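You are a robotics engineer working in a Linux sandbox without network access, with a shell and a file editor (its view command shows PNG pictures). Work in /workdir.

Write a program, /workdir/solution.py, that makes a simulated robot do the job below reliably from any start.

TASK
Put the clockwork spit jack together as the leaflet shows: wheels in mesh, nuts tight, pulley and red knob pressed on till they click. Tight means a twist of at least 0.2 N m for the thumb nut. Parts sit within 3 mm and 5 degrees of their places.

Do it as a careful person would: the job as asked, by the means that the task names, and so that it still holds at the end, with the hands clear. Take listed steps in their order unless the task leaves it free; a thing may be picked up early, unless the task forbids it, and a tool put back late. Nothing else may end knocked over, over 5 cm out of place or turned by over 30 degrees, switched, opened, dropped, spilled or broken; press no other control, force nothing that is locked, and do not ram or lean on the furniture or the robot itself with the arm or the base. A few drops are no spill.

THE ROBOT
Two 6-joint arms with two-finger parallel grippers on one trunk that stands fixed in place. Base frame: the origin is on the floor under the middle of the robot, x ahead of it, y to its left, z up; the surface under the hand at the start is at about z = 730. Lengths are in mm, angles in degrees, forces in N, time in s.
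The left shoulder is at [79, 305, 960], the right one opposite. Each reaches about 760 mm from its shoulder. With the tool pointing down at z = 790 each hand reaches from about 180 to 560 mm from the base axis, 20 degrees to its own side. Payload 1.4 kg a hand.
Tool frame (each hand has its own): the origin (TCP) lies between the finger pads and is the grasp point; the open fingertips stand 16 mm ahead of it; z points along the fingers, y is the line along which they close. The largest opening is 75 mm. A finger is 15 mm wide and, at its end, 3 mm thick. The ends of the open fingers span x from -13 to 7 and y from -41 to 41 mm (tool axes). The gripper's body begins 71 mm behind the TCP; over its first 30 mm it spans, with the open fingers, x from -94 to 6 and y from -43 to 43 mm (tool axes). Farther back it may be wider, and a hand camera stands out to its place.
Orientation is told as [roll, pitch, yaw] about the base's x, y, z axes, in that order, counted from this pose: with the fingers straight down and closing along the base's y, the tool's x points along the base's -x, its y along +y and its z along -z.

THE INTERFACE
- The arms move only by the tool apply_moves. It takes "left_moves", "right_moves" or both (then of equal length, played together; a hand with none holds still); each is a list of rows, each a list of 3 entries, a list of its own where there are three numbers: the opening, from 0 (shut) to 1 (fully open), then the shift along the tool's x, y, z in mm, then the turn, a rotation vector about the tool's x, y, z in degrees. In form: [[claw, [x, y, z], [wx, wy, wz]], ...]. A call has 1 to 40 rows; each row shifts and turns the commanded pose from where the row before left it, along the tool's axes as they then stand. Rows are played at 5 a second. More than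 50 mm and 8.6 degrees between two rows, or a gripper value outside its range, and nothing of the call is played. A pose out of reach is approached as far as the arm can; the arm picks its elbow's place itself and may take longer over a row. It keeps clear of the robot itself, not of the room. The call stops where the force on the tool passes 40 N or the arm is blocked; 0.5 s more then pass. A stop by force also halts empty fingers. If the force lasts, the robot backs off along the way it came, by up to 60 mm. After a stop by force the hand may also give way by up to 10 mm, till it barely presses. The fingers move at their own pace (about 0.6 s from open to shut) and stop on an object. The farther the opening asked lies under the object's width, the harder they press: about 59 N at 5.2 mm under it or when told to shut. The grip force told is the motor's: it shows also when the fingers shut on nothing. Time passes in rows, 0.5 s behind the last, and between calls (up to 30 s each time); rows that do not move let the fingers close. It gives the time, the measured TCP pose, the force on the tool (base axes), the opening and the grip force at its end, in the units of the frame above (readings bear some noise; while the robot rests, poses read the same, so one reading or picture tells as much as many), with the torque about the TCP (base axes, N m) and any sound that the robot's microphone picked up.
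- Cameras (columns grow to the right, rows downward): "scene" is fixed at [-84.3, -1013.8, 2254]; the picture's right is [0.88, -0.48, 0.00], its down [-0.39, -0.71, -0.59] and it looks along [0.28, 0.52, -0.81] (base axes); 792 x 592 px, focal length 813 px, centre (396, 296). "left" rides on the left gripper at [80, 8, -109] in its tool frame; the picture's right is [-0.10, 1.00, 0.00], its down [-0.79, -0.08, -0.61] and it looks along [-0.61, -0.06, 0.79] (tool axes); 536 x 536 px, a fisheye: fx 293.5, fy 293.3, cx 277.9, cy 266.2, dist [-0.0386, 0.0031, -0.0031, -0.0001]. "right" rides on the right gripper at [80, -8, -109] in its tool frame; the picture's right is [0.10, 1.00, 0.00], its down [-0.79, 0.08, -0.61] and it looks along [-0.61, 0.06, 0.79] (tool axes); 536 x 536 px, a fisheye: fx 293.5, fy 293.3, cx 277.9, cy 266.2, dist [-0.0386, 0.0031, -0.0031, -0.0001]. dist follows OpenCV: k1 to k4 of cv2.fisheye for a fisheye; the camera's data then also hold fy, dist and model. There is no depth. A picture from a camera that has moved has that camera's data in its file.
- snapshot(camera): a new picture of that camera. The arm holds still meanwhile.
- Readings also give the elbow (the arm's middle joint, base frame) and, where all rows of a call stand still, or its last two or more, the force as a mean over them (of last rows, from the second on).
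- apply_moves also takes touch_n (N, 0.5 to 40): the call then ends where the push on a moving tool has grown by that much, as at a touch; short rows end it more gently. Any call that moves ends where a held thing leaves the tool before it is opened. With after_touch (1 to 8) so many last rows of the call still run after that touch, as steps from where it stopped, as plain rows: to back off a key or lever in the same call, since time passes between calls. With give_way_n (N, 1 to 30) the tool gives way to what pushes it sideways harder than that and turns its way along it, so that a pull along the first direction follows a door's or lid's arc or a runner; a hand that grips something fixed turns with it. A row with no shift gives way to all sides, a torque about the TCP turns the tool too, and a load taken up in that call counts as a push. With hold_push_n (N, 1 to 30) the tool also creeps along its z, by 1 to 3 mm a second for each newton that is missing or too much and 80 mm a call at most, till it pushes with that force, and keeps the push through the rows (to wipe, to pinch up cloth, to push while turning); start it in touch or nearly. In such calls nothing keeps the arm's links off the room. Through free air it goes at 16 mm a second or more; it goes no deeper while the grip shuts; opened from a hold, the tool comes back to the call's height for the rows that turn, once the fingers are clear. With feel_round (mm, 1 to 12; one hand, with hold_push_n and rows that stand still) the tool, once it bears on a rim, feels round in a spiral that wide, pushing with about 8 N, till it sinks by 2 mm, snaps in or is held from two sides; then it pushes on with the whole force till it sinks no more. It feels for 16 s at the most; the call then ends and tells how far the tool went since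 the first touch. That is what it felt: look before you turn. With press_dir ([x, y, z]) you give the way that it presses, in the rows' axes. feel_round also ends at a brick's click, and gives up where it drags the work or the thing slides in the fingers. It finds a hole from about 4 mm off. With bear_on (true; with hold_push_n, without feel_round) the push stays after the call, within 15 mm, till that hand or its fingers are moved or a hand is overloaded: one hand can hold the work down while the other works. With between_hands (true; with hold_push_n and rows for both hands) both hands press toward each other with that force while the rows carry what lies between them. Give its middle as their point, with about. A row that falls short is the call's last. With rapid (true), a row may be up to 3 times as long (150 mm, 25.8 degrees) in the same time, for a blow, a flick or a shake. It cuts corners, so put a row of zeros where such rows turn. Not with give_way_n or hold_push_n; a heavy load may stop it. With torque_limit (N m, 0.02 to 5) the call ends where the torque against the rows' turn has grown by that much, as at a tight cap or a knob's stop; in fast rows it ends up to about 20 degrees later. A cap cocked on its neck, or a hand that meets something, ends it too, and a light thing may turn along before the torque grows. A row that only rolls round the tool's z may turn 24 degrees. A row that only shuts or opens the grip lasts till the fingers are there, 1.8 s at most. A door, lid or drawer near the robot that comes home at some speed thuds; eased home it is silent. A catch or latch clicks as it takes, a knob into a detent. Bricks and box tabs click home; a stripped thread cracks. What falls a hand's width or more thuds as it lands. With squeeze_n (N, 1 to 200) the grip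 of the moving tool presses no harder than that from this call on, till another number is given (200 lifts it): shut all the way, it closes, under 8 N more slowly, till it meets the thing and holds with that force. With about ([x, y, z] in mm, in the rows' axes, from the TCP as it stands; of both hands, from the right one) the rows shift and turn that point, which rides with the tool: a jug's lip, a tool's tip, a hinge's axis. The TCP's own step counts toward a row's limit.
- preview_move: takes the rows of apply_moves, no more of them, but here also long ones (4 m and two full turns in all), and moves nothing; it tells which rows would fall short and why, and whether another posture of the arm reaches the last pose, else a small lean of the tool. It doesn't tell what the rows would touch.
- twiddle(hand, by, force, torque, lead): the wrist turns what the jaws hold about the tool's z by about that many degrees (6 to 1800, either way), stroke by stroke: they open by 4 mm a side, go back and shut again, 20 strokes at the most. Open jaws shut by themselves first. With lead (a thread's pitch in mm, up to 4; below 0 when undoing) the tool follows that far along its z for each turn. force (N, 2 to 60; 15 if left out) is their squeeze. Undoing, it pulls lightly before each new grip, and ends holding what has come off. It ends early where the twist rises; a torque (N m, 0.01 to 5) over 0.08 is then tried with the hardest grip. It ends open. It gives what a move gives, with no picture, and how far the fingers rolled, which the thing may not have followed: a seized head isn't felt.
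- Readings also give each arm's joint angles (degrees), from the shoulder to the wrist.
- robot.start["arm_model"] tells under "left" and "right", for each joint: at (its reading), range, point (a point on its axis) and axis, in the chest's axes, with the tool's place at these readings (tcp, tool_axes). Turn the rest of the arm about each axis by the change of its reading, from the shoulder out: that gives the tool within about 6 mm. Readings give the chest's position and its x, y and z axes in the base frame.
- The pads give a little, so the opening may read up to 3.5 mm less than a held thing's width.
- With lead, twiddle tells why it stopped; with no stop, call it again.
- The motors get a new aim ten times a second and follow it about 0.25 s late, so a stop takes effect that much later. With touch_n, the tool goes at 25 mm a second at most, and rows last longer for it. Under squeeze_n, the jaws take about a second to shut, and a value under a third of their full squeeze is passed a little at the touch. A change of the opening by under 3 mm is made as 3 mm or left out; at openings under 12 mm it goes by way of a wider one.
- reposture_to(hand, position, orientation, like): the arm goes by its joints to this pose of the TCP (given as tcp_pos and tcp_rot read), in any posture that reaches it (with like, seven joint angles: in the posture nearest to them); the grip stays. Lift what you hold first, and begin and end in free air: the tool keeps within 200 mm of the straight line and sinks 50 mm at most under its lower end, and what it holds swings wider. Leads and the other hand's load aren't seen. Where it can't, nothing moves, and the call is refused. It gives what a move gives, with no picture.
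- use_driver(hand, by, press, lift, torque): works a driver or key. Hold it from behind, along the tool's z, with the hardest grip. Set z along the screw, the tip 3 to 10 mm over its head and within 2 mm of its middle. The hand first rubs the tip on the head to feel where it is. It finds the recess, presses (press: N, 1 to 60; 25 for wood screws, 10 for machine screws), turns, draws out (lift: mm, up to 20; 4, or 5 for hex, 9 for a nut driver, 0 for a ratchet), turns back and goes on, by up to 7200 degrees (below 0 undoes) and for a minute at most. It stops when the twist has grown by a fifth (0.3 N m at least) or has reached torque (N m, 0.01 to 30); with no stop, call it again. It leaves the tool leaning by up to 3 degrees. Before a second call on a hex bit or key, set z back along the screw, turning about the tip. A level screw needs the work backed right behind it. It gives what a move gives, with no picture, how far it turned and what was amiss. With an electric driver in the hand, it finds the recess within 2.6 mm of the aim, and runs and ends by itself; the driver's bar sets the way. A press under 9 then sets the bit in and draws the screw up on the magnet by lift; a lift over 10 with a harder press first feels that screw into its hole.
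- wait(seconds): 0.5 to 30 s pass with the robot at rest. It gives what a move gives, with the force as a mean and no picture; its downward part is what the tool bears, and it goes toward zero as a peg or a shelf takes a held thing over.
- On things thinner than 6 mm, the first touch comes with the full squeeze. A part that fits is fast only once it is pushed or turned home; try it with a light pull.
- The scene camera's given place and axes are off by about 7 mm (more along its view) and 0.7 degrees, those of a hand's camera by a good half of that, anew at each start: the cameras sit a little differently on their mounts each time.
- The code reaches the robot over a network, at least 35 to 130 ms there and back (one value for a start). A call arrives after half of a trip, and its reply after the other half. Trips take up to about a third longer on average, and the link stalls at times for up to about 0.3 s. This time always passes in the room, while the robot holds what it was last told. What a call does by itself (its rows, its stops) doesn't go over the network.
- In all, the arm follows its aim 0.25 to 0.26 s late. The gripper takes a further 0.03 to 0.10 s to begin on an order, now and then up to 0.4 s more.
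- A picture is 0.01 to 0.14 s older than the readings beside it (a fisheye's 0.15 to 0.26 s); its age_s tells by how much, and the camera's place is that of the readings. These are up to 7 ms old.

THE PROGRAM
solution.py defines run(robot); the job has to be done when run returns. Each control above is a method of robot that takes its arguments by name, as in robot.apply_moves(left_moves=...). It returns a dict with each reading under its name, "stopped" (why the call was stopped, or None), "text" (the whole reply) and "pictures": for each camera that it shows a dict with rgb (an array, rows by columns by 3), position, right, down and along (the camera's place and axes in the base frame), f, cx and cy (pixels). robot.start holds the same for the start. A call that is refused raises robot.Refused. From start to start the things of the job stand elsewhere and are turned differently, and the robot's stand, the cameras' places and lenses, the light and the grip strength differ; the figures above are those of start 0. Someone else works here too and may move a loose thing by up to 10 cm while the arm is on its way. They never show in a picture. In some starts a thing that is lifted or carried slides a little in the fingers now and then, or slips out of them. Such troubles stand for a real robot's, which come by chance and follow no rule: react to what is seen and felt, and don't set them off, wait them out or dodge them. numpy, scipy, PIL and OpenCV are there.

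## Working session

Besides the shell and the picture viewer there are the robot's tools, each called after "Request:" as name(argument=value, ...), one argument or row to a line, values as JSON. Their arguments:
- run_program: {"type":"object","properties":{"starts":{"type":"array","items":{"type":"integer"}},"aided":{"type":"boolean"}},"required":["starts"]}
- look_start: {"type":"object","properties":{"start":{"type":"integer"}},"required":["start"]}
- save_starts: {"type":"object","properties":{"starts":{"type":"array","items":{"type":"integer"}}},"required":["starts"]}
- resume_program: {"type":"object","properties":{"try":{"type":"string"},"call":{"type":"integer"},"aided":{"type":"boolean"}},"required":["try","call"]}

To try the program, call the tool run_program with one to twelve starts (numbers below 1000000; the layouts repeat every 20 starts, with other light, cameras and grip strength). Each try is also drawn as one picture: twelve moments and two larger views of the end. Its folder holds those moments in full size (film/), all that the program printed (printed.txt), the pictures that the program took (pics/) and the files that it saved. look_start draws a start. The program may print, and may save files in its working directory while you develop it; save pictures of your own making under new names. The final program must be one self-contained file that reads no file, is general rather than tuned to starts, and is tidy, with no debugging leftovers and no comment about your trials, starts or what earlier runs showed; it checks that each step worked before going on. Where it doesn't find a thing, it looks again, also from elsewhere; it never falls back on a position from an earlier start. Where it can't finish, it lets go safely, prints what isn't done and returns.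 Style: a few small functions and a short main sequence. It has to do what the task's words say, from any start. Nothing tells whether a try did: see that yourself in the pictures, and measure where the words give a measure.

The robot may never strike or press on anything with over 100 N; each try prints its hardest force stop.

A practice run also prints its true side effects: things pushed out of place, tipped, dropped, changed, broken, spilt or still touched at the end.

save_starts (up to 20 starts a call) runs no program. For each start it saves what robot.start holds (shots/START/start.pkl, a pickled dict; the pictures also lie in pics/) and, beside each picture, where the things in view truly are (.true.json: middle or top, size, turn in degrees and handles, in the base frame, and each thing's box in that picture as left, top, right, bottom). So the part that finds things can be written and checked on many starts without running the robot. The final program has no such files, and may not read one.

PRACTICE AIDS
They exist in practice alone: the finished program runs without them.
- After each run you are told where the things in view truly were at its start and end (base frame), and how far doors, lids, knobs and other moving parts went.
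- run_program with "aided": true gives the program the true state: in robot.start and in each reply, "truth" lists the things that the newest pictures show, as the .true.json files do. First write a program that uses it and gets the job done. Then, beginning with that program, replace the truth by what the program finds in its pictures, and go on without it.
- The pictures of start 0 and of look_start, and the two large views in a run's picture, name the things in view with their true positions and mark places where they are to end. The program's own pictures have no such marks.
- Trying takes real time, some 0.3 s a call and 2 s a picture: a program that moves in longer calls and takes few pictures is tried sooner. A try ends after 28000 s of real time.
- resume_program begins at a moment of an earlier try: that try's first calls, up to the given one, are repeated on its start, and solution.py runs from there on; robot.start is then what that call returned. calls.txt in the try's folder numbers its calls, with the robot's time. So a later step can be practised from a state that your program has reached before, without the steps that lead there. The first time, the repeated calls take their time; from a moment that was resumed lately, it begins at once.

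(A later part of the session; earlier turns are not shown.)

View /workdir/v/m.png

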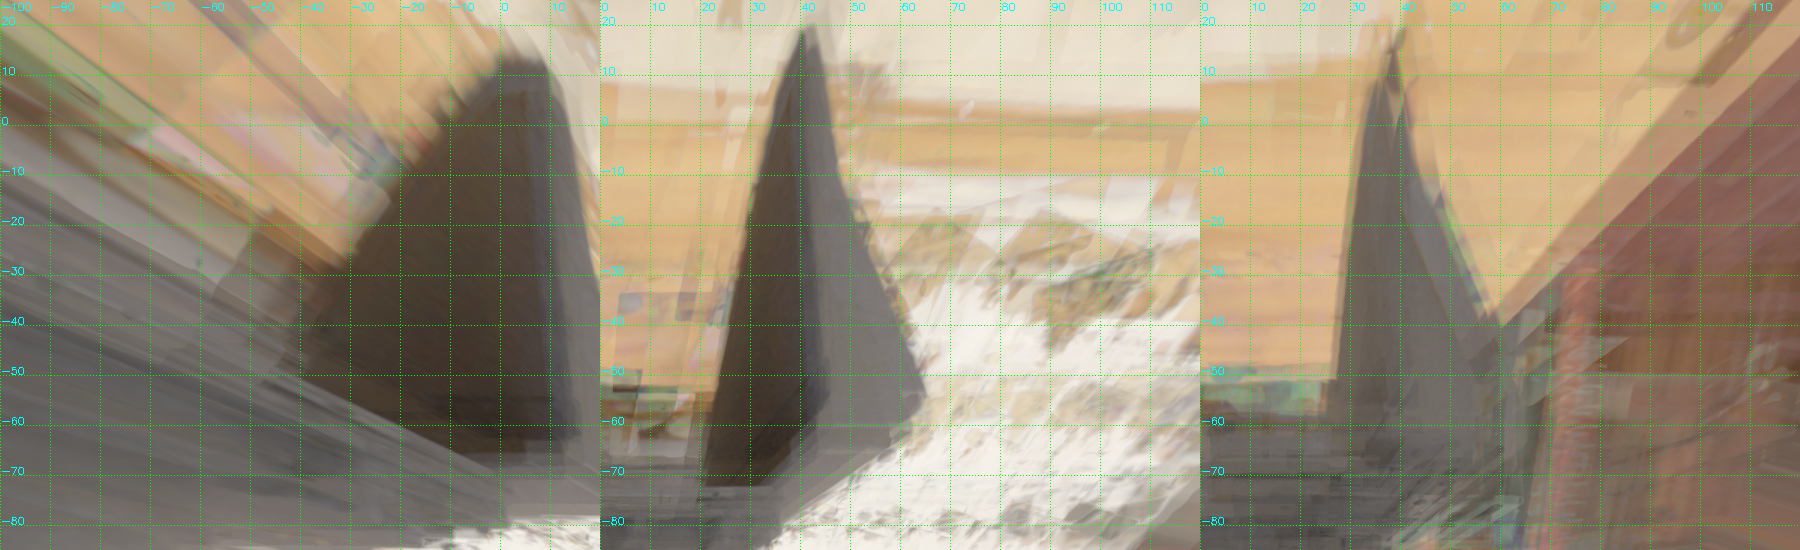

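```bash
cd /workdir && ls -la . src t && cat build.py dev.py
```

```text
.:
total 116
drwxr-xr-x  9 agent agent  4096 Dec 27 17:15 .
drwxr-xr-x 22 root  root   4096 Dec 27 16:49 ..
-rw-r--r--  1 agent agent  1901 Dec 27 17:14 _t.py
-rw-r--r--  1 agent agent  4288 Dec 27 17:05 ba.py
-rw-r--r--  1 agent agent  1444 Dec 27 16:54 base.py
-rw-r--r--  1 agent agent   314 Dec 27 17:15 build.py
-rw-r--r--  1 agent agent  4824 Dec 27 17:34 dev.py
-rw-r--r--  1 agent agent  2088 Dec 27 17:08 errm.py
-rw-r--r--  1 agent agent  2526 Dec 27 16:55 kin.py
-rw-r--r--  1 agent agent  1608 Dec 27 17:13 m_frame.py
-rw-r--r--  1 agent agent  1565 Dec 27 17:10 meas.py
-rw-r--r--  1 agent agent   634 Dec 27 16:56 mont.py
drwxr-xr-x  2 agent agent  4096 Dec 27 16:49 pics
drwxr-xr-x 17 agent agent  4096 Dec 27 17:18 runs
drwxr-xr-x 22 agent agent  4096 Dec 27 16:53 shots
-rw-r--r--  1 agent agent 23280 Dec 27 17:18 solution.py
drwxr-xr-x  2 agent agent  4096 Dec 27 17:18 src
drwxr-xr-x  3 agent agent  4096 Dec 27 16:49 start0
-rw-r--r--  1 agent agent   378 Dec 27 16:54 summ.py
drwxr-xr-x  2 agent agent  4096 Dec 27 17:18 t
drwxr-xr-x  2 agent agent  4096 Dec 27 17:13 v

src:
total 48
drwxr-xr-x 2 agent agent 4096 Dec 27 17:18 .
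drwxr-xr-x 9 agent agent 4096 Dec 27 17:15 ..
-rw-r--r-- 1 agent agent  223 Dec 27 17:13 05_head.py
-rw-r--r-- 1 agent agent 1735 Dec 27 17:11 10_geometry.py
-rw-r--r-- 1 agent agent 4607 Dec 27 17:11 20_shapes.py
-rw-r--r-- 1 agent agent  671 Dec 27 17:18 25_models.py
-rw-r--r-- 1 agent agent 5283 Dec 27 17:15 30_views.py
-rw-r--r-- 1 agent agent 7086 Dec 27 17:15 40_arm.py
-rw-r--r-- 1 agent agent 1087 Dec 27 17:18 50_fit.py

t:
total 16
drwxr-xr-x 2 agent agent 4096 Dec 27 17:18 .
drwxr-xr-x 9 agent agent 4096 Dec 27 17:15 ..
-rw-r--r-- 1 agent agent 2573 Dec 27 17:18 data.py
-rw-r--r-- 1 agent agent 1306 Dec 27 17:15 settle.py
#!/usr/bin/env python3
"""build.py [test.py] : concatenates src (and a test's run) into solution.py"""
import glob,sys
parts=[open(f).read().strip('\n') for f in sorted(glob.glob('/workdir/src/*.py'))]
parts+=[open(f).read() for f in sys.argv[1:]]
open('/workdir/solution.py','w').write('\n\n\n'.join(parts)+'\n')
import glob,pickle,sys,json,time
import numpy as np,cv2
np.set_printoptions(precision=2,suppress=True,linewidth=200)
for _f in sorted(glob.glob('/workdir/src/[0-8]*.py')): exec(compile(open(_f).read(),_f,'exec'))
def crop(v,c,half=50,scale=5,things=(),blockers=(),gamma=0.75,aspect=1.0,dots=True):
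    """upright pinhole crop around world point c with model edges drawn"""
    c=np.array(c,float); z=unit(c-v.eye); x=unit(np.cross(z,UP)) if abs(z[2])<0.97 else unit(np.cross(z,-v.T[:3,1])*-1); y=np.cross(z,x)
    H=int(2*half*scale); W=int(H*aspect)
    a,b=np.meshgrid((np.arange(W)-W/2)/scale,(np.arange(H)-H/2)/scale)
    im=cv2.remap(v.rgb,v.project(c+a[...,None]*x+b[...,None]*y).astype(np.float32),None,cv2.INTER_CUBIC)
    im=(255*(im/255)**gamma).astype(np.uint8); L=np.linalg.norm(c-v.eye)
    for k,(s,T) in enumerate(things):
        P=v.trace(s,T,[t for j,t in enumerate(things) if j!=k]+list(blockers),2.0)[0]-v.eye
        for p in P:
            u=int(round((p@x/(p@z)*L*scale+W/2))); w=int(round((p@y/(p@z)*L*scale+H/2)))
            if 0<=u<W-1 and 0<=w<H-1: im[w:w+(2 if scale>3 else 1),u:u+(2 if scale>3 else 1)]=[(0,255,0),(255,0,255),(0,255,255),(255,0,0)][k%4]
    return im
def tile(ims,cols,out='/workdir/v/m.png',labels=None):
    h=max(i.shape[0] for i in ims); w=max(i.shape[1] for i in ims); W=np.zeros((h*((len(ims)+cols-1)//cols),w*min(cols,len(ims)),3),np.uint8)
    for k,i in enumerate(ims):
        W[k//cols*h:k//cols*h+i.shape[0],k%cols*w:k%cols*w+i.shape[1]]=i
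        if labels is not None: cv2.putText(W,str(labels[k]),(k%cols*w+2,k//cols*h+12),0,0.42,(255,255,0),1)
    cv2.imwrite(out,W[...,::-1])
def edge_ids(shape,T,eye,spacing):
    a,b,n1,n2=shape.edges.transpose(1,0,2); look=carry(inverse(T),eye)-a
    one,two=(look*n1).sum(1)>0,(look*n2).sum(1)>0; ids=np.nonzero((one!=two)|(shape.sharp&one))[0]
    ends=np.cumsum(np.linalg.norm(np.cross((b-a)[ids],unit(look[ids])),axis=1)); at=np.arange(spacing/2,ends[-1],spacing); i=np.searchsorted(ends,at)
    return ids[i],1-(ends[i]-at)/np.diff(np.r_[0,ends])[i]
def fit_dims(make,x,obs,blurs=(2,1.5,1,1,.7,.7,.7),prior=2.0,free=None,cams=False):
    """make(x)->Shape ; obs: list of [T, [views], dof(6)] ; fits x and each T (and view poses if cams)"""
    x=np.array(x,float); x0=x.copy(); n=len(x); free=np.arange(n) if free is None else np.array(free)
    for blur in blurs:
        S=make(x); dS=[(make(x+0.01*np.eye(n)[j]).edges[:,:2]-S.edges[:,:2])*100 for j in free]; m=len(free)
        groups=[(o,[v]) for o in obs for v in o[1]] if cams else [(o,o[1]) for o in obs]
        Hs=np.eye(m)/prior**2; gs=(x0-x)[free]/prior**2; back=[]; tot=[0,0]
        for o,vs in groups:
            T=o[0]; H=np.zeros((m+6,m+6)); g=np.zeros(m+6)
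            for v in vs:
                size=np.linalg.norm(carry(T,S.middle)-v.eye)/v.focal[0]; ids,sh=edge_ids(S,T,v.eye,2*size)
                P=carry(T,S.edges[ids,0]*(1-sh[:,None])+S.edges[ids,1]*sh[:,None]); ok=v.sees(P,[(S,T)]+list(o[3] if len(o)>3 else []))
                if getattr(v,'ok',None) is not None: ok&=sample(v.ok,v.project(P)[None])[0]>250
                if ok.sum()<8: continue
                ids,sh=ids[ok],sh[ok]; P=P[ok]; al=unit(S.edges[ids,1]-S.edges[ids,0])@T[:3,:3].T
                px=v.project(P); rt=v.project(P+0.01*np.eye(3)[:,None])*100-px*100; nr=unit(np.einsum('kni,nk->ni',rt,al))[:,::-1]*[1,-1]; rt=np.einsum('kni,ni->nk',rt,nr)
                off,cl=v.edges_near(px,nr,int(3*blur+1)); od=cl*np.exp(-.5*(off/blur)**2); w=od.sum(1)/(od.sum(1)+.25); ms=(od*off).sum(1)/(od.sum(1)+1e-9)
                Jd=np.array([(((d[ids,0]*(1-sh[:,None])+d[ids,1]*sh[:,None])@T[:3,:3].T)*rt).sum(1) for d in dS]).reshape(m,len(ids)).T
                J=np.c_[Jd,rt,np.radians(np.cross(P-T[:3,3],rt))]; sc=J.T*w/(2*blur)**2; H+=sc@J; g+=sc@ms; tot[0]+=od.max(1).sum(); tot[1]+=len(P)
            H[m:,m:]+=np.diag(1/np.array(o[2],float)**2); Hi=np.linalg.inv(H[m:,m:])
            Hs+=H[:m,:m]-H[:m,m:]@Hi@H[m:,:m]; gs+=g[:m]-H[:m,m:]@Hi@g[m:]; back.append((o,vs,Hi,H[m:,:m],g[m:]))
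        dx=np.linalg.solve(Hs,gs); x[free]+=dx
        for o,vs,Hi,B,g in back:
            T2=nudged(o[0],Hi@(g-B@dx))
            if cams: vs[0].T=o[0]@inverse(T2)@vs[0].T
            else: o[0]=T2
    print('score',tot[0]/tot[1],'sd',np.sqrt(np.diag(np.linalg.inv(Hs))))
    return x
class Fake:
    def __init__(s,start): s.start=start
def arms_of(start): return {s:Arm(Fake(start),s) for s in ('left','right')}
def gridim(im,u0,v0,sc,step=10,su=1,sv=1):
    im=im.copy()
    for k in range(-300,301,step):
        u=int((k-u0)*sc*su); v=int((k-v0)*sc*sv)
        if 0<=u<im.shape[1]: im[::3,u]=(0,255,0); cv2.putText(im,str(k),(u+1,10),0,0.35,(0,255,255),1)
        if 0<=v<im.shape[0]: im[v,::3]=(0,255,0); cv2.putText(im,str(k),(1,v-1),0,0.35,(0,255,255),1)
    return im
```

```bash
cd /workdir && cat src/05_head.py src/10_geometry.py src/20_shapes.py src/25_models.py
```

```text
from functools import cached_property

import cv2
import numpy as np
from scipy.spatial.transform import Rotation

LENS_CIRCLE = 300
BRASS, STEEL, BLACK, BLUE, COPPER, BRONZE, BEECH, RED, FINGER, MAT, WOOD, PEG = range(12)
# ---------------------------------------------------------------- geometry

UP = np.array([0.0, 0.0, 1.0])


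def unit(v):
    return v / np.maximum(np.linalg.norm(v, axis=-1, keepdims=True), 1e-12)


def turn(axis, degrees=1.0):
    """Rotation matrix for the rotation vector axis * degrees."""
    return cv2.Rodrigues(np.radians(np.asarray(axis, float) * degrees))[0]


def turn_of(R):
    """Rotation vector of a matrix, in degrees."""
    return Rotation.from_matrix(R[:3, :3]).as_rotvec(degrees=True)


def pose(p=(0, 0, 0), R=None):
    T = np.eye(4)
    T[:3, 3] = p
    if R is not None:
        T[:3, :3] = R
    return T


def inverse(T):
    return pose(-T[:3, :3].T @ T[:3, 3], T[:3, :3].T)


def carry(T, points):
    return np.asarray(points, float) @ T[:3, :3].T + T[:3, 3]


def nudged(T, step, about=None):
    """T shifted by step[:3] (mm) and turned by step[3:] (degrees) about a point, all in outer axes."""
    about = T[:3, 3] if about is None else about
    R = turn(step[3:])
    return pose(about + step[:3] + R @ (T[:3, 3] - about), R @ T[:3, :3])


def gap(A, B):
    """The step that takes pose B to pose A."""
    return np.r_[A[:3, 3] - B[:3, 3], turn_of(A[:3, :3] @ B[:3, :3].T)]


def swing(a, b):
    """The least rotation that takes direction a to direction b."""
    axis = np.cross(a, b)
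    angle = np.degrees(np.arctan2(np.linalg.norm(axis), a @ b))
    return turn(unit(axis if np.linalg.norm(axis) > 1e-9 else np.cross(a, [0.6, 0.8, 0.0])), angle)


def angle_between(a, b):
    return np.degrees(np.arccos(np.clip(unit(a) @ unit(b), -1, 1)))


def heading(v):
    return np.degrees(np.arctan2(v[1], v[0]))


def wrap(angle, period=360.0):
    return (angle + period / 2) % period - period / 2
# ---------------------------------------------------------------- shapes of things

class Shape:
    """A rigid thing: edges that a camera may see, and convex solids that hide what lies behind them."""

    def __init__(self, *pieces):
        self.edges = np.concatenate([p[0] for p in pieces])    # start, end and the normals of both faces
        self.sharp = np.concatenate([p[1] for p in pieces])
        solids = [s for p in pieces for s in p[2]]
        self.planes = np.concatenate([planes for planes, _ in solids])
        self.first = np.cumsum([0] + [len(planes) for planes, _ in solids[:-1]])
        self.stuff = np.array([stuff for _, stuff in solids])
        self.corners = self.edges[:, 0]
        self.middle = (self.corners.min(0) + self.corners.max(0)) / 2
        self.radius = np.linalg.norm(self.corners - self.middle, axis=1).max()

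    def outline(self, T, eye, spacing):
        """Points and directions along the edges that face the eye, about one to each spacing."""
        a, b, n1, n2 = self.edges.transpose(1, 0, 2)
        look = carry(inverse(T), eye) - a
        one, two = (look * n1).sum(1) > 0, (look * n2).sum(1) > 0
        shown = (one != two) | (self.sharp & one)
        a, step = a[shown], (b - a)[shown]
        ends = np.cumsum(np.linalg.norm(np.cross(step, unit(look[shown])), axis=1))
        at = np.arange(spacing / 2, ends[-1], spacing)
        i = np.searchsorted(ends, at)
        share = 1 - (ends[i] - at) / np.diff(np.r_[0, ends])[i]
        return carry(T, a[i] + step[i] * share[:, None]), unit(step[i]) @ T[:3, :3].T

    def cast(self, T, eye, rays):
        """How far each ray from the eye goes till it meets the thing (inf if never), and the stuff it meets."""
        eye, rays = carry(inverse(T), eye), rays @ T[:3, :3]
        depth, stuff = np.full(len(rays), np.inf), np.full(len(rays), -1)
        near = np.linalg.norm(np.cross(rays, self.middle - eye), axis=1) < self.radius
        if near.any():
            rate = (self.planes[:, :3] @ rays[near].T).astype(np.float32) + np.float32(1e-9)
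            reach = (self.planes[:, 3] - self.planes[:, :3] @ eye).astype(np.float32)[:, None] / rate
            enter = np.maximum.reduceat(np.where(rate < 0, reach, 0), self.first)
            leave = np.minimum.reduceat(np.where(rate > 0, reach, np.inf), self.first)
            enter[enter >= leave] = np.inf
            depth[near] = enter.min(0)
            stuff[near] = np.where(np.isfinite(depth[near]), self.stuff[enter.argmin(0)], -1)
        return depth, stuff


def stack(rings, stuff, solid=True):
    """A piece whose skin runs through rings of points, from below to above, each counter-clockwise."""
    rings = np.asarray(rings, float)
    beside = np.roll(rings, -1, 1)
    sides = unit(np.cross(beside[1:] - rings[:-1], rings[1:] - beside[:-1]))
    lids = [unit(np.cross(r, np.roll(r, -1, 0)).sum(0)) for r in rings]
    faces = np.concatenate([[np.tile(-lids[0], (rings.shape[1], 1))], sides, [np.tile(lids[-1], (rings.shape[1], 1))]])
    edges = np.concatenate([np.stack([rings, beside, faces[:-1], faces[1:]], 2).reshape(-1, 4, 3),
                            np.stack([rings[:-1], rings[1:], np.roll(sides, 1, 1), sides], 2).reshape(-1, 4, 3)])
    solids = []
    for k in range(len(sides) if solid else 0):
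        if (rings[k + 1].mean(0) - rings[k].mean(0)) @ lids[k] > 0.05:
            normals = np.vstack([sides[k], -lids[k], lids[k + 1]])
            solids.append((np.c_[normals, (rings[k:k + 2].reshape(-1, 3) @ normals.T).max(0)], stuff))
    return edges, (edges[:, 2] * edges[:, 3]).sum(1) < 0.6, solids


def lathe(profile, stuff, at=(0, 0), T=np.eye(4), sides=20, solid=True):
    """A round piece about an upright axis; the profile lists radius, height, radius, height and so on."""
    angles = (np.arange(sides) + 0.5) * 2 * np.pi / sides
    ring = np.c_[np.cos(angles), np.sin(angles), 0 * angles] / np.cos(np.pi / sides) ** 0.7
    return stack([carry(T, ring * r + [*at, z]) for r, z in np.reshape(profile, (-1, 2))], stuff, solid)


def slab(polygon, low, high, stuff, T=np.eye(4)):
    return stack([carry(T, [[x, y, z] for x, y in polygon]) for z in (low, high)], stuff)


def block(x0, x1, y0, y1, low, high, stuff, T=np.eye(4)):
    return slab([(x0, y0), (x1, y0), (x1, y1), (x0, y1)], low, high, stuff, T)


def hole(radius, z, at=(0, 0), T=np.eye(4), facing=1):
    """The rim of a bore in a face that looks up (facing 1) or down (-1)."""
    edges = lathe([radius, z, radius, z + 1], 0, at, T)[0][:20].copy()
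    edges[:, 2:] = facing * T[:3, 2]
    return edges, np.ones(20, bool), []
TABLE_TOP, MAT_TOP = 730.0, 742.0
PLATE = 13.0    # height of the frame's plate top over its feet
STUDS = [(-88.0, 40.0), (-88.0, -40.0), (90.0, 0.0)]
ARBOR, PINS = (-52.8, 0.0), [(-12.6, 9.2), (18.5, -6.9), (47.1, 5.1)]

FRAME = Shape(block(-107.8, 107.8, -57.8, 57.8, PLATE - 5, PLATE, BLACK), block(-25.2, 49.6, -51.4, -37.8, PLATE, PLATE + 0.3, BRASS),
              *[lathe([2.7, PLATE, 2.7, 85.5, 1.3, 87.2], STEEL, at, sides=12) for at in STUDS],
              *[lathe([3, PLATE, 3, 58.2, 1.6, 60.6], STEEL, at, sides=12) for at in PINS],
              lathe([4, PLATE, 4, 75.3], STEEL, ARBOR, sides=12), block(ARBOR[0] - 3, ARBOR[0] + 3, -3, 3, 75.3, 95, STEEL))
```

```bash
cd /workdir && cat src/30_views.py src/40_arm.py src/50_fit.py; cat t/data.py
```

```text
# ---------------------------------------------------------------- pictures

class View:
    """A picture with the pose T of its camera; masks are the things that ride with the camera."""

    def __init__(self, picture, T=None):
        self.rgb = picture["rgb"]
        self.focal = np.array([picture["f"], picture.get("fy", picture["f"])])
        self.centre = np.array([picture["cx"], picture["cy"]])
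        self.dist = picture.get("dist")
        axes = np.array([picture["right"], picture["down"], picture["along"]]).T
        self.told = pose(picture["position"], Rotation.from_matrix(axes).as_matrix())
        self.T = self.told if T is None else T
        self.masks = []

    @cached_property
    def slopes(self):
        """Squared colour slope at each pixel, as a vector at twice the slope's angle."""
        soft = cv2.GaussianBlur(self.rgb.astype(np.float32), (0, 0), 0.6)
        gx, gy = (cv2.Scharr(soft, -1, *way, scale=1 / 32) for way in ((1, 0), (0, 1)))
        return np.dstack([(gx * gx - gy * gy).mean(2), 2 * (gx * gy).mean(2)])

    @property
    def eye(self):
        return self.T[:3, 3]

    def stretch(self, angle):
        return np.polyval([*self.dist[::-1], 1], angle * angle)

    def project(self, points):
        v = (points - self.eye) @ self.T[:3, :3]
        if self.dist is None:
            return v[..., :2] / v[..., 2:] * self.focal + self.centre
        side = np.maximum(np.hypot(v[..., 0], v[..., 1]), 1e-9)
        angle = np.minimum(np.arctan2(side, v[..., 2]), 1.5)
        return v[..., :2] * (angle * self.stretch(angle) / side)[..., None] * self.focal + self.centre

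    def rays(self, pixels):
        flat = (pixels - self.centre) / self.focal
        if self.dist is None:
            return unit(np.concatenate([flat, np.ones_like(flat[..., :1])], -1)) @ self.T[:3, :3].T
        angle = bent = np.maximum(np.linalg.norm(flat, axis=-1, keepdims=True), 1e-9)
        for _ in range(5):
            angle = bent / self.stretch(angle)
        return np.concatenate([flat * np.sin(angle) / bent, np.cos(angle)], -1) @ self.T[:3, :3].T

    def inside(self, pixels, border=4):
        ok = ((pixels > border) & (pixels < np.array(self.rgb.shape[1::-1]) - border)).all(-1)
        return ok if self.dist is None else ok & (np.linalg.norm(pixels - self.centre, axis=-1) < LENS_CIRCLE - border)

    def sees(self, points, blockers=()):
        """Which points are in the picture and not behind one of the blockers, which are (shape, pose) pairs."""
        ok = self.inside(self.project(points))
        far = np.linalg.norm(points - self.eye, axis=1)
        rays = (points - self.eye) / far[:, None]
        for shape, T in [(s, self.T @ M) for s, M in self.masks] + list(blockers):
            ok[ok] = shape.cast(T, self.eye, rays[ok])[0] > far[ok] - 0.8
        return ok

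    def trace(self, shape, T, blockers=(), spacing=3.0):
        """Points on the visible edges of a thing, their pixels, the normals there, and the pixels moved per mm."""
        size = np.linalg.norm(carry(T, shape.middle) - self.eye) / self.focal[0]
        points, along = shape.outline(T, self.eye, spacing * size)
        ok = self.sees(points, [(shape, T), *blockers])
        points, along = points[ok], along[ok]
        pixels = self.project(points)
        rates = self.project(points + 0.01 * np.eye(3)[:, None]) * 100 - pixels * 100
        normals = unit(np.einsum("kni,nk->ni", rates, along))[:, ::-1] * [1, -1]
        return points, pixels, normals, np.einsum("kni,ni->nk", rates, normals)

    def edges_near(self, pixels, normals, reach):
        """Along each normal: the offsets in pixels of like-turned edges, and how clear they are (0 to 1)."""
        steps = np.arange(-reach - 1, reach + 2.0)
        slopes = sample(self.slopes, pixels[:, None] + normals[:, None] * steps[:, None])
        twice = np.c_[normals[:, 0] ** 2 - normals[:, 1] ** 2, 2 * normals[:, 0] * normals[:, 1]]
        across = np.sqrt(np.maximum(2 * np.einsum("nsi,ni->ns", slopes, twice) - np.linalg.norm(slopes, axis=2), 0))
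        before, here, after = across[:, :-2], across[:, 1:-1], across[:, 2:]
        peak = (here > before) & (here >= after)
        shift = 0.5 * (before - after) / np.minimum(before + after - 2 * here, -1e-6)
        return steps[1:-1] + np.where(peak, shift, 0), np.where(peak, here ** 2 / (here ** 2 + 4.0 ** 2), 0)

    def pull(self, shape, T, blockers, blur):
        """Normal equations for the step that lays a thing's edges on the picture's, and how many found one."""
        points, pixels, normals, rates = self.trace(shape, T, blockers)
        if len(points) < 4:
            return np.zeros((6, 6)), np.zeros(6), 0.0, 0
        offsets, clear = self.edges_near(pixels, normals, int(3 * blur + 1))
        odds = clear * np.exp(-0.5 * (offsets / blur) ** 2)
        weight = odds.sum(1) / (odds.sum(1) + 0.25)
        miss = (odds * offsets).sum(1) / (odds.sum(1) + 1e-9)
        J = np.c_[rates, np.radians(np.cross(points - T[:3, 3], rates))]
        scaled = J.T * weight / (2 * blur) ** 2
        return scaled @ J, scaled @ miss, odds.max(1).sum(), len(points)


def sample(image, pixels):
    return cv2.remap(image, pixels.astype(np.float32), None, cv2.INTER_LINEAR, borderMode=cv2.BORDER_REPLICATE)
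# ---------------------------------------------------------------- the arms

JOINTS = [0, 1, 3, 4, 5, 6]
FRICTION = np.array([0.35, 0.95, 0.45, 0.45, 0.4, 0.45])    # degrees that a joint trails its command
PLAY = np.array([0.2, 0.05, 0.0, 0.0, 0.06, 0.03])          # degrees that a link trails its motor
SAG = np.array([0.0, 0.055, 0.06, 0.35, 0.45, 0.0])         # degrees that a joint gives to each N m
FINGERS_DOWN = np.diag([-1.0, 1.0, -1.0])


class Stuck(Exception):
    """A step that cannot be done as things stand."""


class Arm:
    """One arm, steered by true poses: fault holds its joint offsets and its camera's place on the mount."""

    def __init__(self, robot, side):
        self.robot, self.side = robot, side
        model, chest = robot.start["arm_model"][side], robot.start["chest position"]
        self.zero, self.limits = np.array(model["at"])[JOINTS], np.array(model["range"])[JOINTS]
        self.pivots, self.axes = np.array(model["point"])[JOINTS] + chest, unit(np.array(model["axis"])[JOINTS])
        self.tip = pose(np.add(model["tcp"], chest), Rotation.from_matrix(np.transpose(model["tool_axes"])).as_matrix())
        self.base = self.pivots[0]
        self.fault, self.slack, self.q, self.claw = np.zeros(12), np.zeros(6), self.zero, 1.0
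        self.note(robot.start)
        self.slack, self.aim = np.zeros(6), self.q
        self.lens = inverse(self.chain(self.q)[0]) @ View(robot.start["pictures"][side]).told

    def chain(self, q):
        """The tool's pose at these joint angles, with each joint's axis and a point on it."""
        R, shift, axes, pivots = np.eye(3), np.zeros(3), np.zeros((6, 3)), np.zeros((6, 3))
        for i, angle in enumerate(np.radians(q - self.zero)):
            axes[i], pivots[i] = R @ self.axes[i], R @ self.pivots[i] + shift
            R = R @ cv2.Rodrigues(self.axes[i] * angle)[0]
            shift = pivots[i] - R @ self.pivots[i]
        return pose(shift, R) @ self.tip, axes, pivots

    def rates(self, q, point=None):
        """The tool's pose, and how a point riding with it shifts and turns for a degree of each joint."""
        T, axes, pivots = self.chain(q)
        return T, np.vstack([np.radians(np.cross(axes, (T[:3, 3] if point is None else point) - pivots)).T, axes.T])

    def bend(self, q, fault):
        """How much farther the joints truly stand than they read."""
        T, axes, pivots = self.chain(q)
        middles = np.vstack([pivots[:1], (pivots[1:-1] + pivots[2:]) / 2, [carry(T, [-40, 0, -90])]])
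        weights = np.triu(np.tile([0, 1.4, 1.0, 0.45, 0.4, 0.7], (6, 1))) * 9.81e-3
        arms = weights @ middles - weights.sum(1)[:, None] * pivots
        return fault[:6] + SAG * (axes[:, 1] * arms[:, 0] - axes[:, 0] * arms[:, 1])

    def tool(self, q=None, fault=None):
        q = self.q + self.slack if q is None else q
        return self.chain(q + self.bend(q, self.fault if fault is None else fault))[0]

    def mount(self, fault=None):
        return nudged(self.lens, (self.fault if fault is None else fault)[6:])

    def joints_for(self, T, q):
        """The joint angles near q at which the chain ends in T, or None."""
        scale = np.array([1, 1, 1, 4, 4, 4.0])
        for _ in range(25):
            here, J = self.rates(q)
            miss, J = gap(T, here) * scale, J * scale[:, None]
            if np.abs(miss).max() < 0.02:
                return q
            step = np.linalg.solve(J.T @ J + 0.02 * np.eye(6), J.T @ miss)
            q = np.clip(q + step / max(1, np.abs(step).max() / 30), *self.limits.T)
        return None

    def solve(self, T, near=None, margin=3.0):
        """The readings at which the tool truly stands at T, or None where that is out of reach."""
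        near = self.q if near is None else near
        q = self.joints_for(T, near)
        if q is not None:
            q = q - self.bend(q, self.fault)
            if (q > self.limits[:, 0] + margin + [0, 0, 14, 0, 0, 0]).all() and (q < self.limits[:, 1] - margin).all():
                return q
        return None

    def note(self, reply):
        """Takes in the readings of a reply."""
        self.reply = reply
        read = pose(reply[self.side + "_tcp_pos"],
                    Rotation.from_euler("xyz", reply[self.side + "_tcp_rot"], degrees=True).as_matrix() @ FINGERS_DOWN)
        rough = np.array(reply[self.side + "_joint angles"])[JOINTS]
        here, J = self.rates(rough)
        self.shift_to(rough + np.linalg.solve(J.T @ J + np.eye(6), J.T @ gap(read, here)))
        self.width = reply[self.side + "_gripper_width"]
        self.force = np.array(reply[self.side + "_wrist_force"])

    def shift_to(self, q):
        self.slack = np.clip(self.slack - (q - self.q), -PLAY, PLAY)
        self.q = q

    def play(self, aims, claw=None, **options):
        """Commands these joint angles one after the other; gives why the arm stopped, if it did."""
        self.claw = self.claw if claw is None else claw
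        rows, last = [], self.chain(self.aim)[0]
        for T in (self.chain(q)[0] for q in aims):
            step = gap(T, last)
            count = int(max(np.linalg.norm(step[:3]) / 48, np.linalg.norm(step[3:]) / 8.2)) + 1
            for _ in range(count):
                rows.append([self.claw, *((step.reshape(2, 3) / count) @ last[:3, :3]).tolist()])
                last = nudged(last, step / count)
        for first in range(0, len(rows), 40):
            self.note(self.robot.apply_moves(**{self.side + "_moves": rows[first:first + 40]}, **options))
            if self.reply["stopped"]:
                break
        self.aim = self.q if self.reply["stopped"] else aims[-1]
        return self.reply["stopped"]

    def follow(self, path, claw=None, **options):
        """Leads the links along a path of joint angles, with each command ahead by the joint's friction."""
        here, lead, aims = self.q + self.slack, np.clip(self.aim - self.q, -FRICTION, FRICTION) - self.slack, []
        for q in path:
            way = np.clip((q - here) / 0.08, -1, 1)
            lead = lead * (1 - np.abs(way)) + way * (FRICTION + PLAY)
            aims.append(q + lead)
            here = q
        return self.play(aims, claw, **options)

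    def line(self, T, step=30.0, start=None):
        """Joint angles along the straight way to T."""
        q = self.q + self.slack if start is None else start
        here, path = self.tool(q), []
        way = gap(T, here)
        count = int(max(np.linalg.norm(way[:3]), 5 * np.linalg.norm(way[3:])) / step) + 1
        for k in range(1, count + 1):
            q = self.solve(nudged(here, way * k / count), q, margin=1.0)
            if q is None:
                raise Stuck("a pose is out of reach")
            path.append(q)
        return path

    def move(self, T, step=30.0, claw=None, **options):
        return self.follow(self.line(T, step), claw, **options)

    def look(self):
        view = View(self.robot.snapshot(camera=self.side)["pictures"][self.side], self.tool() @ self.mount())
        view.arm, view.q = self, self.q + self.slack
        return view
# ---------------------------------------------------------------- fitting

LOOSE = np.array([20, 20, 20, 10, 10, 10.0])


def fit(shape, T, views, spread=LOOSE, blurs=(4, 3, 2, 1.5, 1, 1, 0.7), blockers=()):
    """Lays a thing's edges on those in the views, from a guess that is good to spread (mm and degrees).

    Gives the pose, the share of its edges that were found, and the information on the pose."""
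    guess, trust = T, np.diag(1 / np.square(spread)) if np.ndim(spread) == 1 else spread
    for blur in blurs:
        H, g, found, count = (sum(x) for x in zip(*[v.pull(shape, T, blockers, blur) for v in views]))
        T = nudged(T, np.linalg.solve(H + trust, g + trust @ gap(guess, T)))
    return T, found / max(count, 20), H


def top_view(view, low, high, z, size):
    """The picture as it lies on a level plane, with x along rows and y along columns; and the plane's points."""
    grid = np.stack(np.meshgrid(np.arange(low[0], high[0], size), np.arange(low[1], high[1], size), [z], indexing="ij"), -1)[:, :, 0]
    return sample(view.rgb, view.project(grid)), grid
import pickle
def tp(p,pitch,yaw,roll=0): return pose(p,turn(UP,yaw)@turn([0,1,0],-pitch)@turn(UP,roll)@FINGERS_DOWN)
def viewpose(a,target,dist,pitch,side=0,roll=0,off=8):
    az=heading(np.array(target)-a.base)+side
    T=tp([0,0,0],pitch,az,roll); d=T[:3,:3]@[-np.sin(np.radians(off)),0,np.cos(np.radians(off))]
    T[:3,3]=np.array(target)-d*dist-T[:3,:3]@a.lens[:3,3]
    return T
def travel(a,T,z=900):
    h=a.tool(); up=h.copy(); up[2,3]=max(h[2,3],z); ov=T.copy(); ov[2,3]=max(T[2,3],z)
    p=a.line(up); p+=a.line(ov,start=p[-1]); p+=a.line(T,start=p[-1]); a.follow(p+[p[-1]])
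def run(robot):
    L,R=Arm(robot,'left'),Arm(robot,'right'); log=[]; th=robot.start['truth']
    def rec(a,tag):
        r=robot.snapshot(camera=a.side); log.append(dict(tag=tag,side=a.side,pic=r['pictures'][a.side],q=a.q+a.slack,width=a.width,truth=r['truth'],oq=(L if a is R else R).q+(L if a is R else R).slack,ow=(L if a is R else R).width))
    c=np.array([t for t in th if t['name']=='jack frame'][0]['centre'])
    park={L:tp([250,480,950],0,20),R:tp([250,-480,950],0,-20)}
    for a in (L,R): a.move(park[a])
    for a in (L,R):
        sg=1 if a is L else -1
        travel(a,tp([470,sg*330,900],10,0))
        for cl in (1,0.6,0.3,0):
            a.play([a.aim]*5,claw=cl); rec(a,'claw')
        for dist,pitch,side,roll in [(300,15,0,0),(230,40,20,0),(230,35,-25,30),(260,20,0,-50),(330,45,0,50)]:
            try: travel(a,viewpose(a,c-[0,0,20],dist,pitch,side,roll)); rec(a,'frame')
            except Stuck: print('skip frame')
        things=[t for t in th if (t['centre'][1]-c[1])*sg>0 and t['name']!='jack frame']
        if a is R: things+=[dict(name='x',centre=[c[0]-70,c[1]-y,750]) for y in (260,340,420)]
        for t in sorted(things,key=lambda t:t['centre'][1]):
            for dist,pitch,side in [(150,35,20),(150,55,-20)]+([(215,5,0)] if t['name'] not in('thumb nut','steel pillar') else []):
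                T=viewpose(a,t['centre'],dist+(40 if 'bridge' in t['name'] else 0),pitch,side)
                if T[2,3]<845 or (T[0,3]>c[0]+150): continue
                try: travel(a,T,870); rec(a,t['name'])
                except Stuck: pass
        travel(a,park[a])
    # cross views
    R.play([R.aim]*4,claw=1)
    travel(R,tp([400,-130,900],0,20))
    for cl,yaw,pitch in [(1,20,0),(1,70,0),(0.3,110,0),(1,0,40)]:
        try:
            R.move(tp([400,-130,900],pitch,yaw),claw=cl)
            travel(L,viewpose(L,[400,-130,940],300,72,0)); rec(L,'cross')
        except Stuck: print('skip cross')
    pickle.dump((robot.start,log),open('log.pkl','wb'))
```

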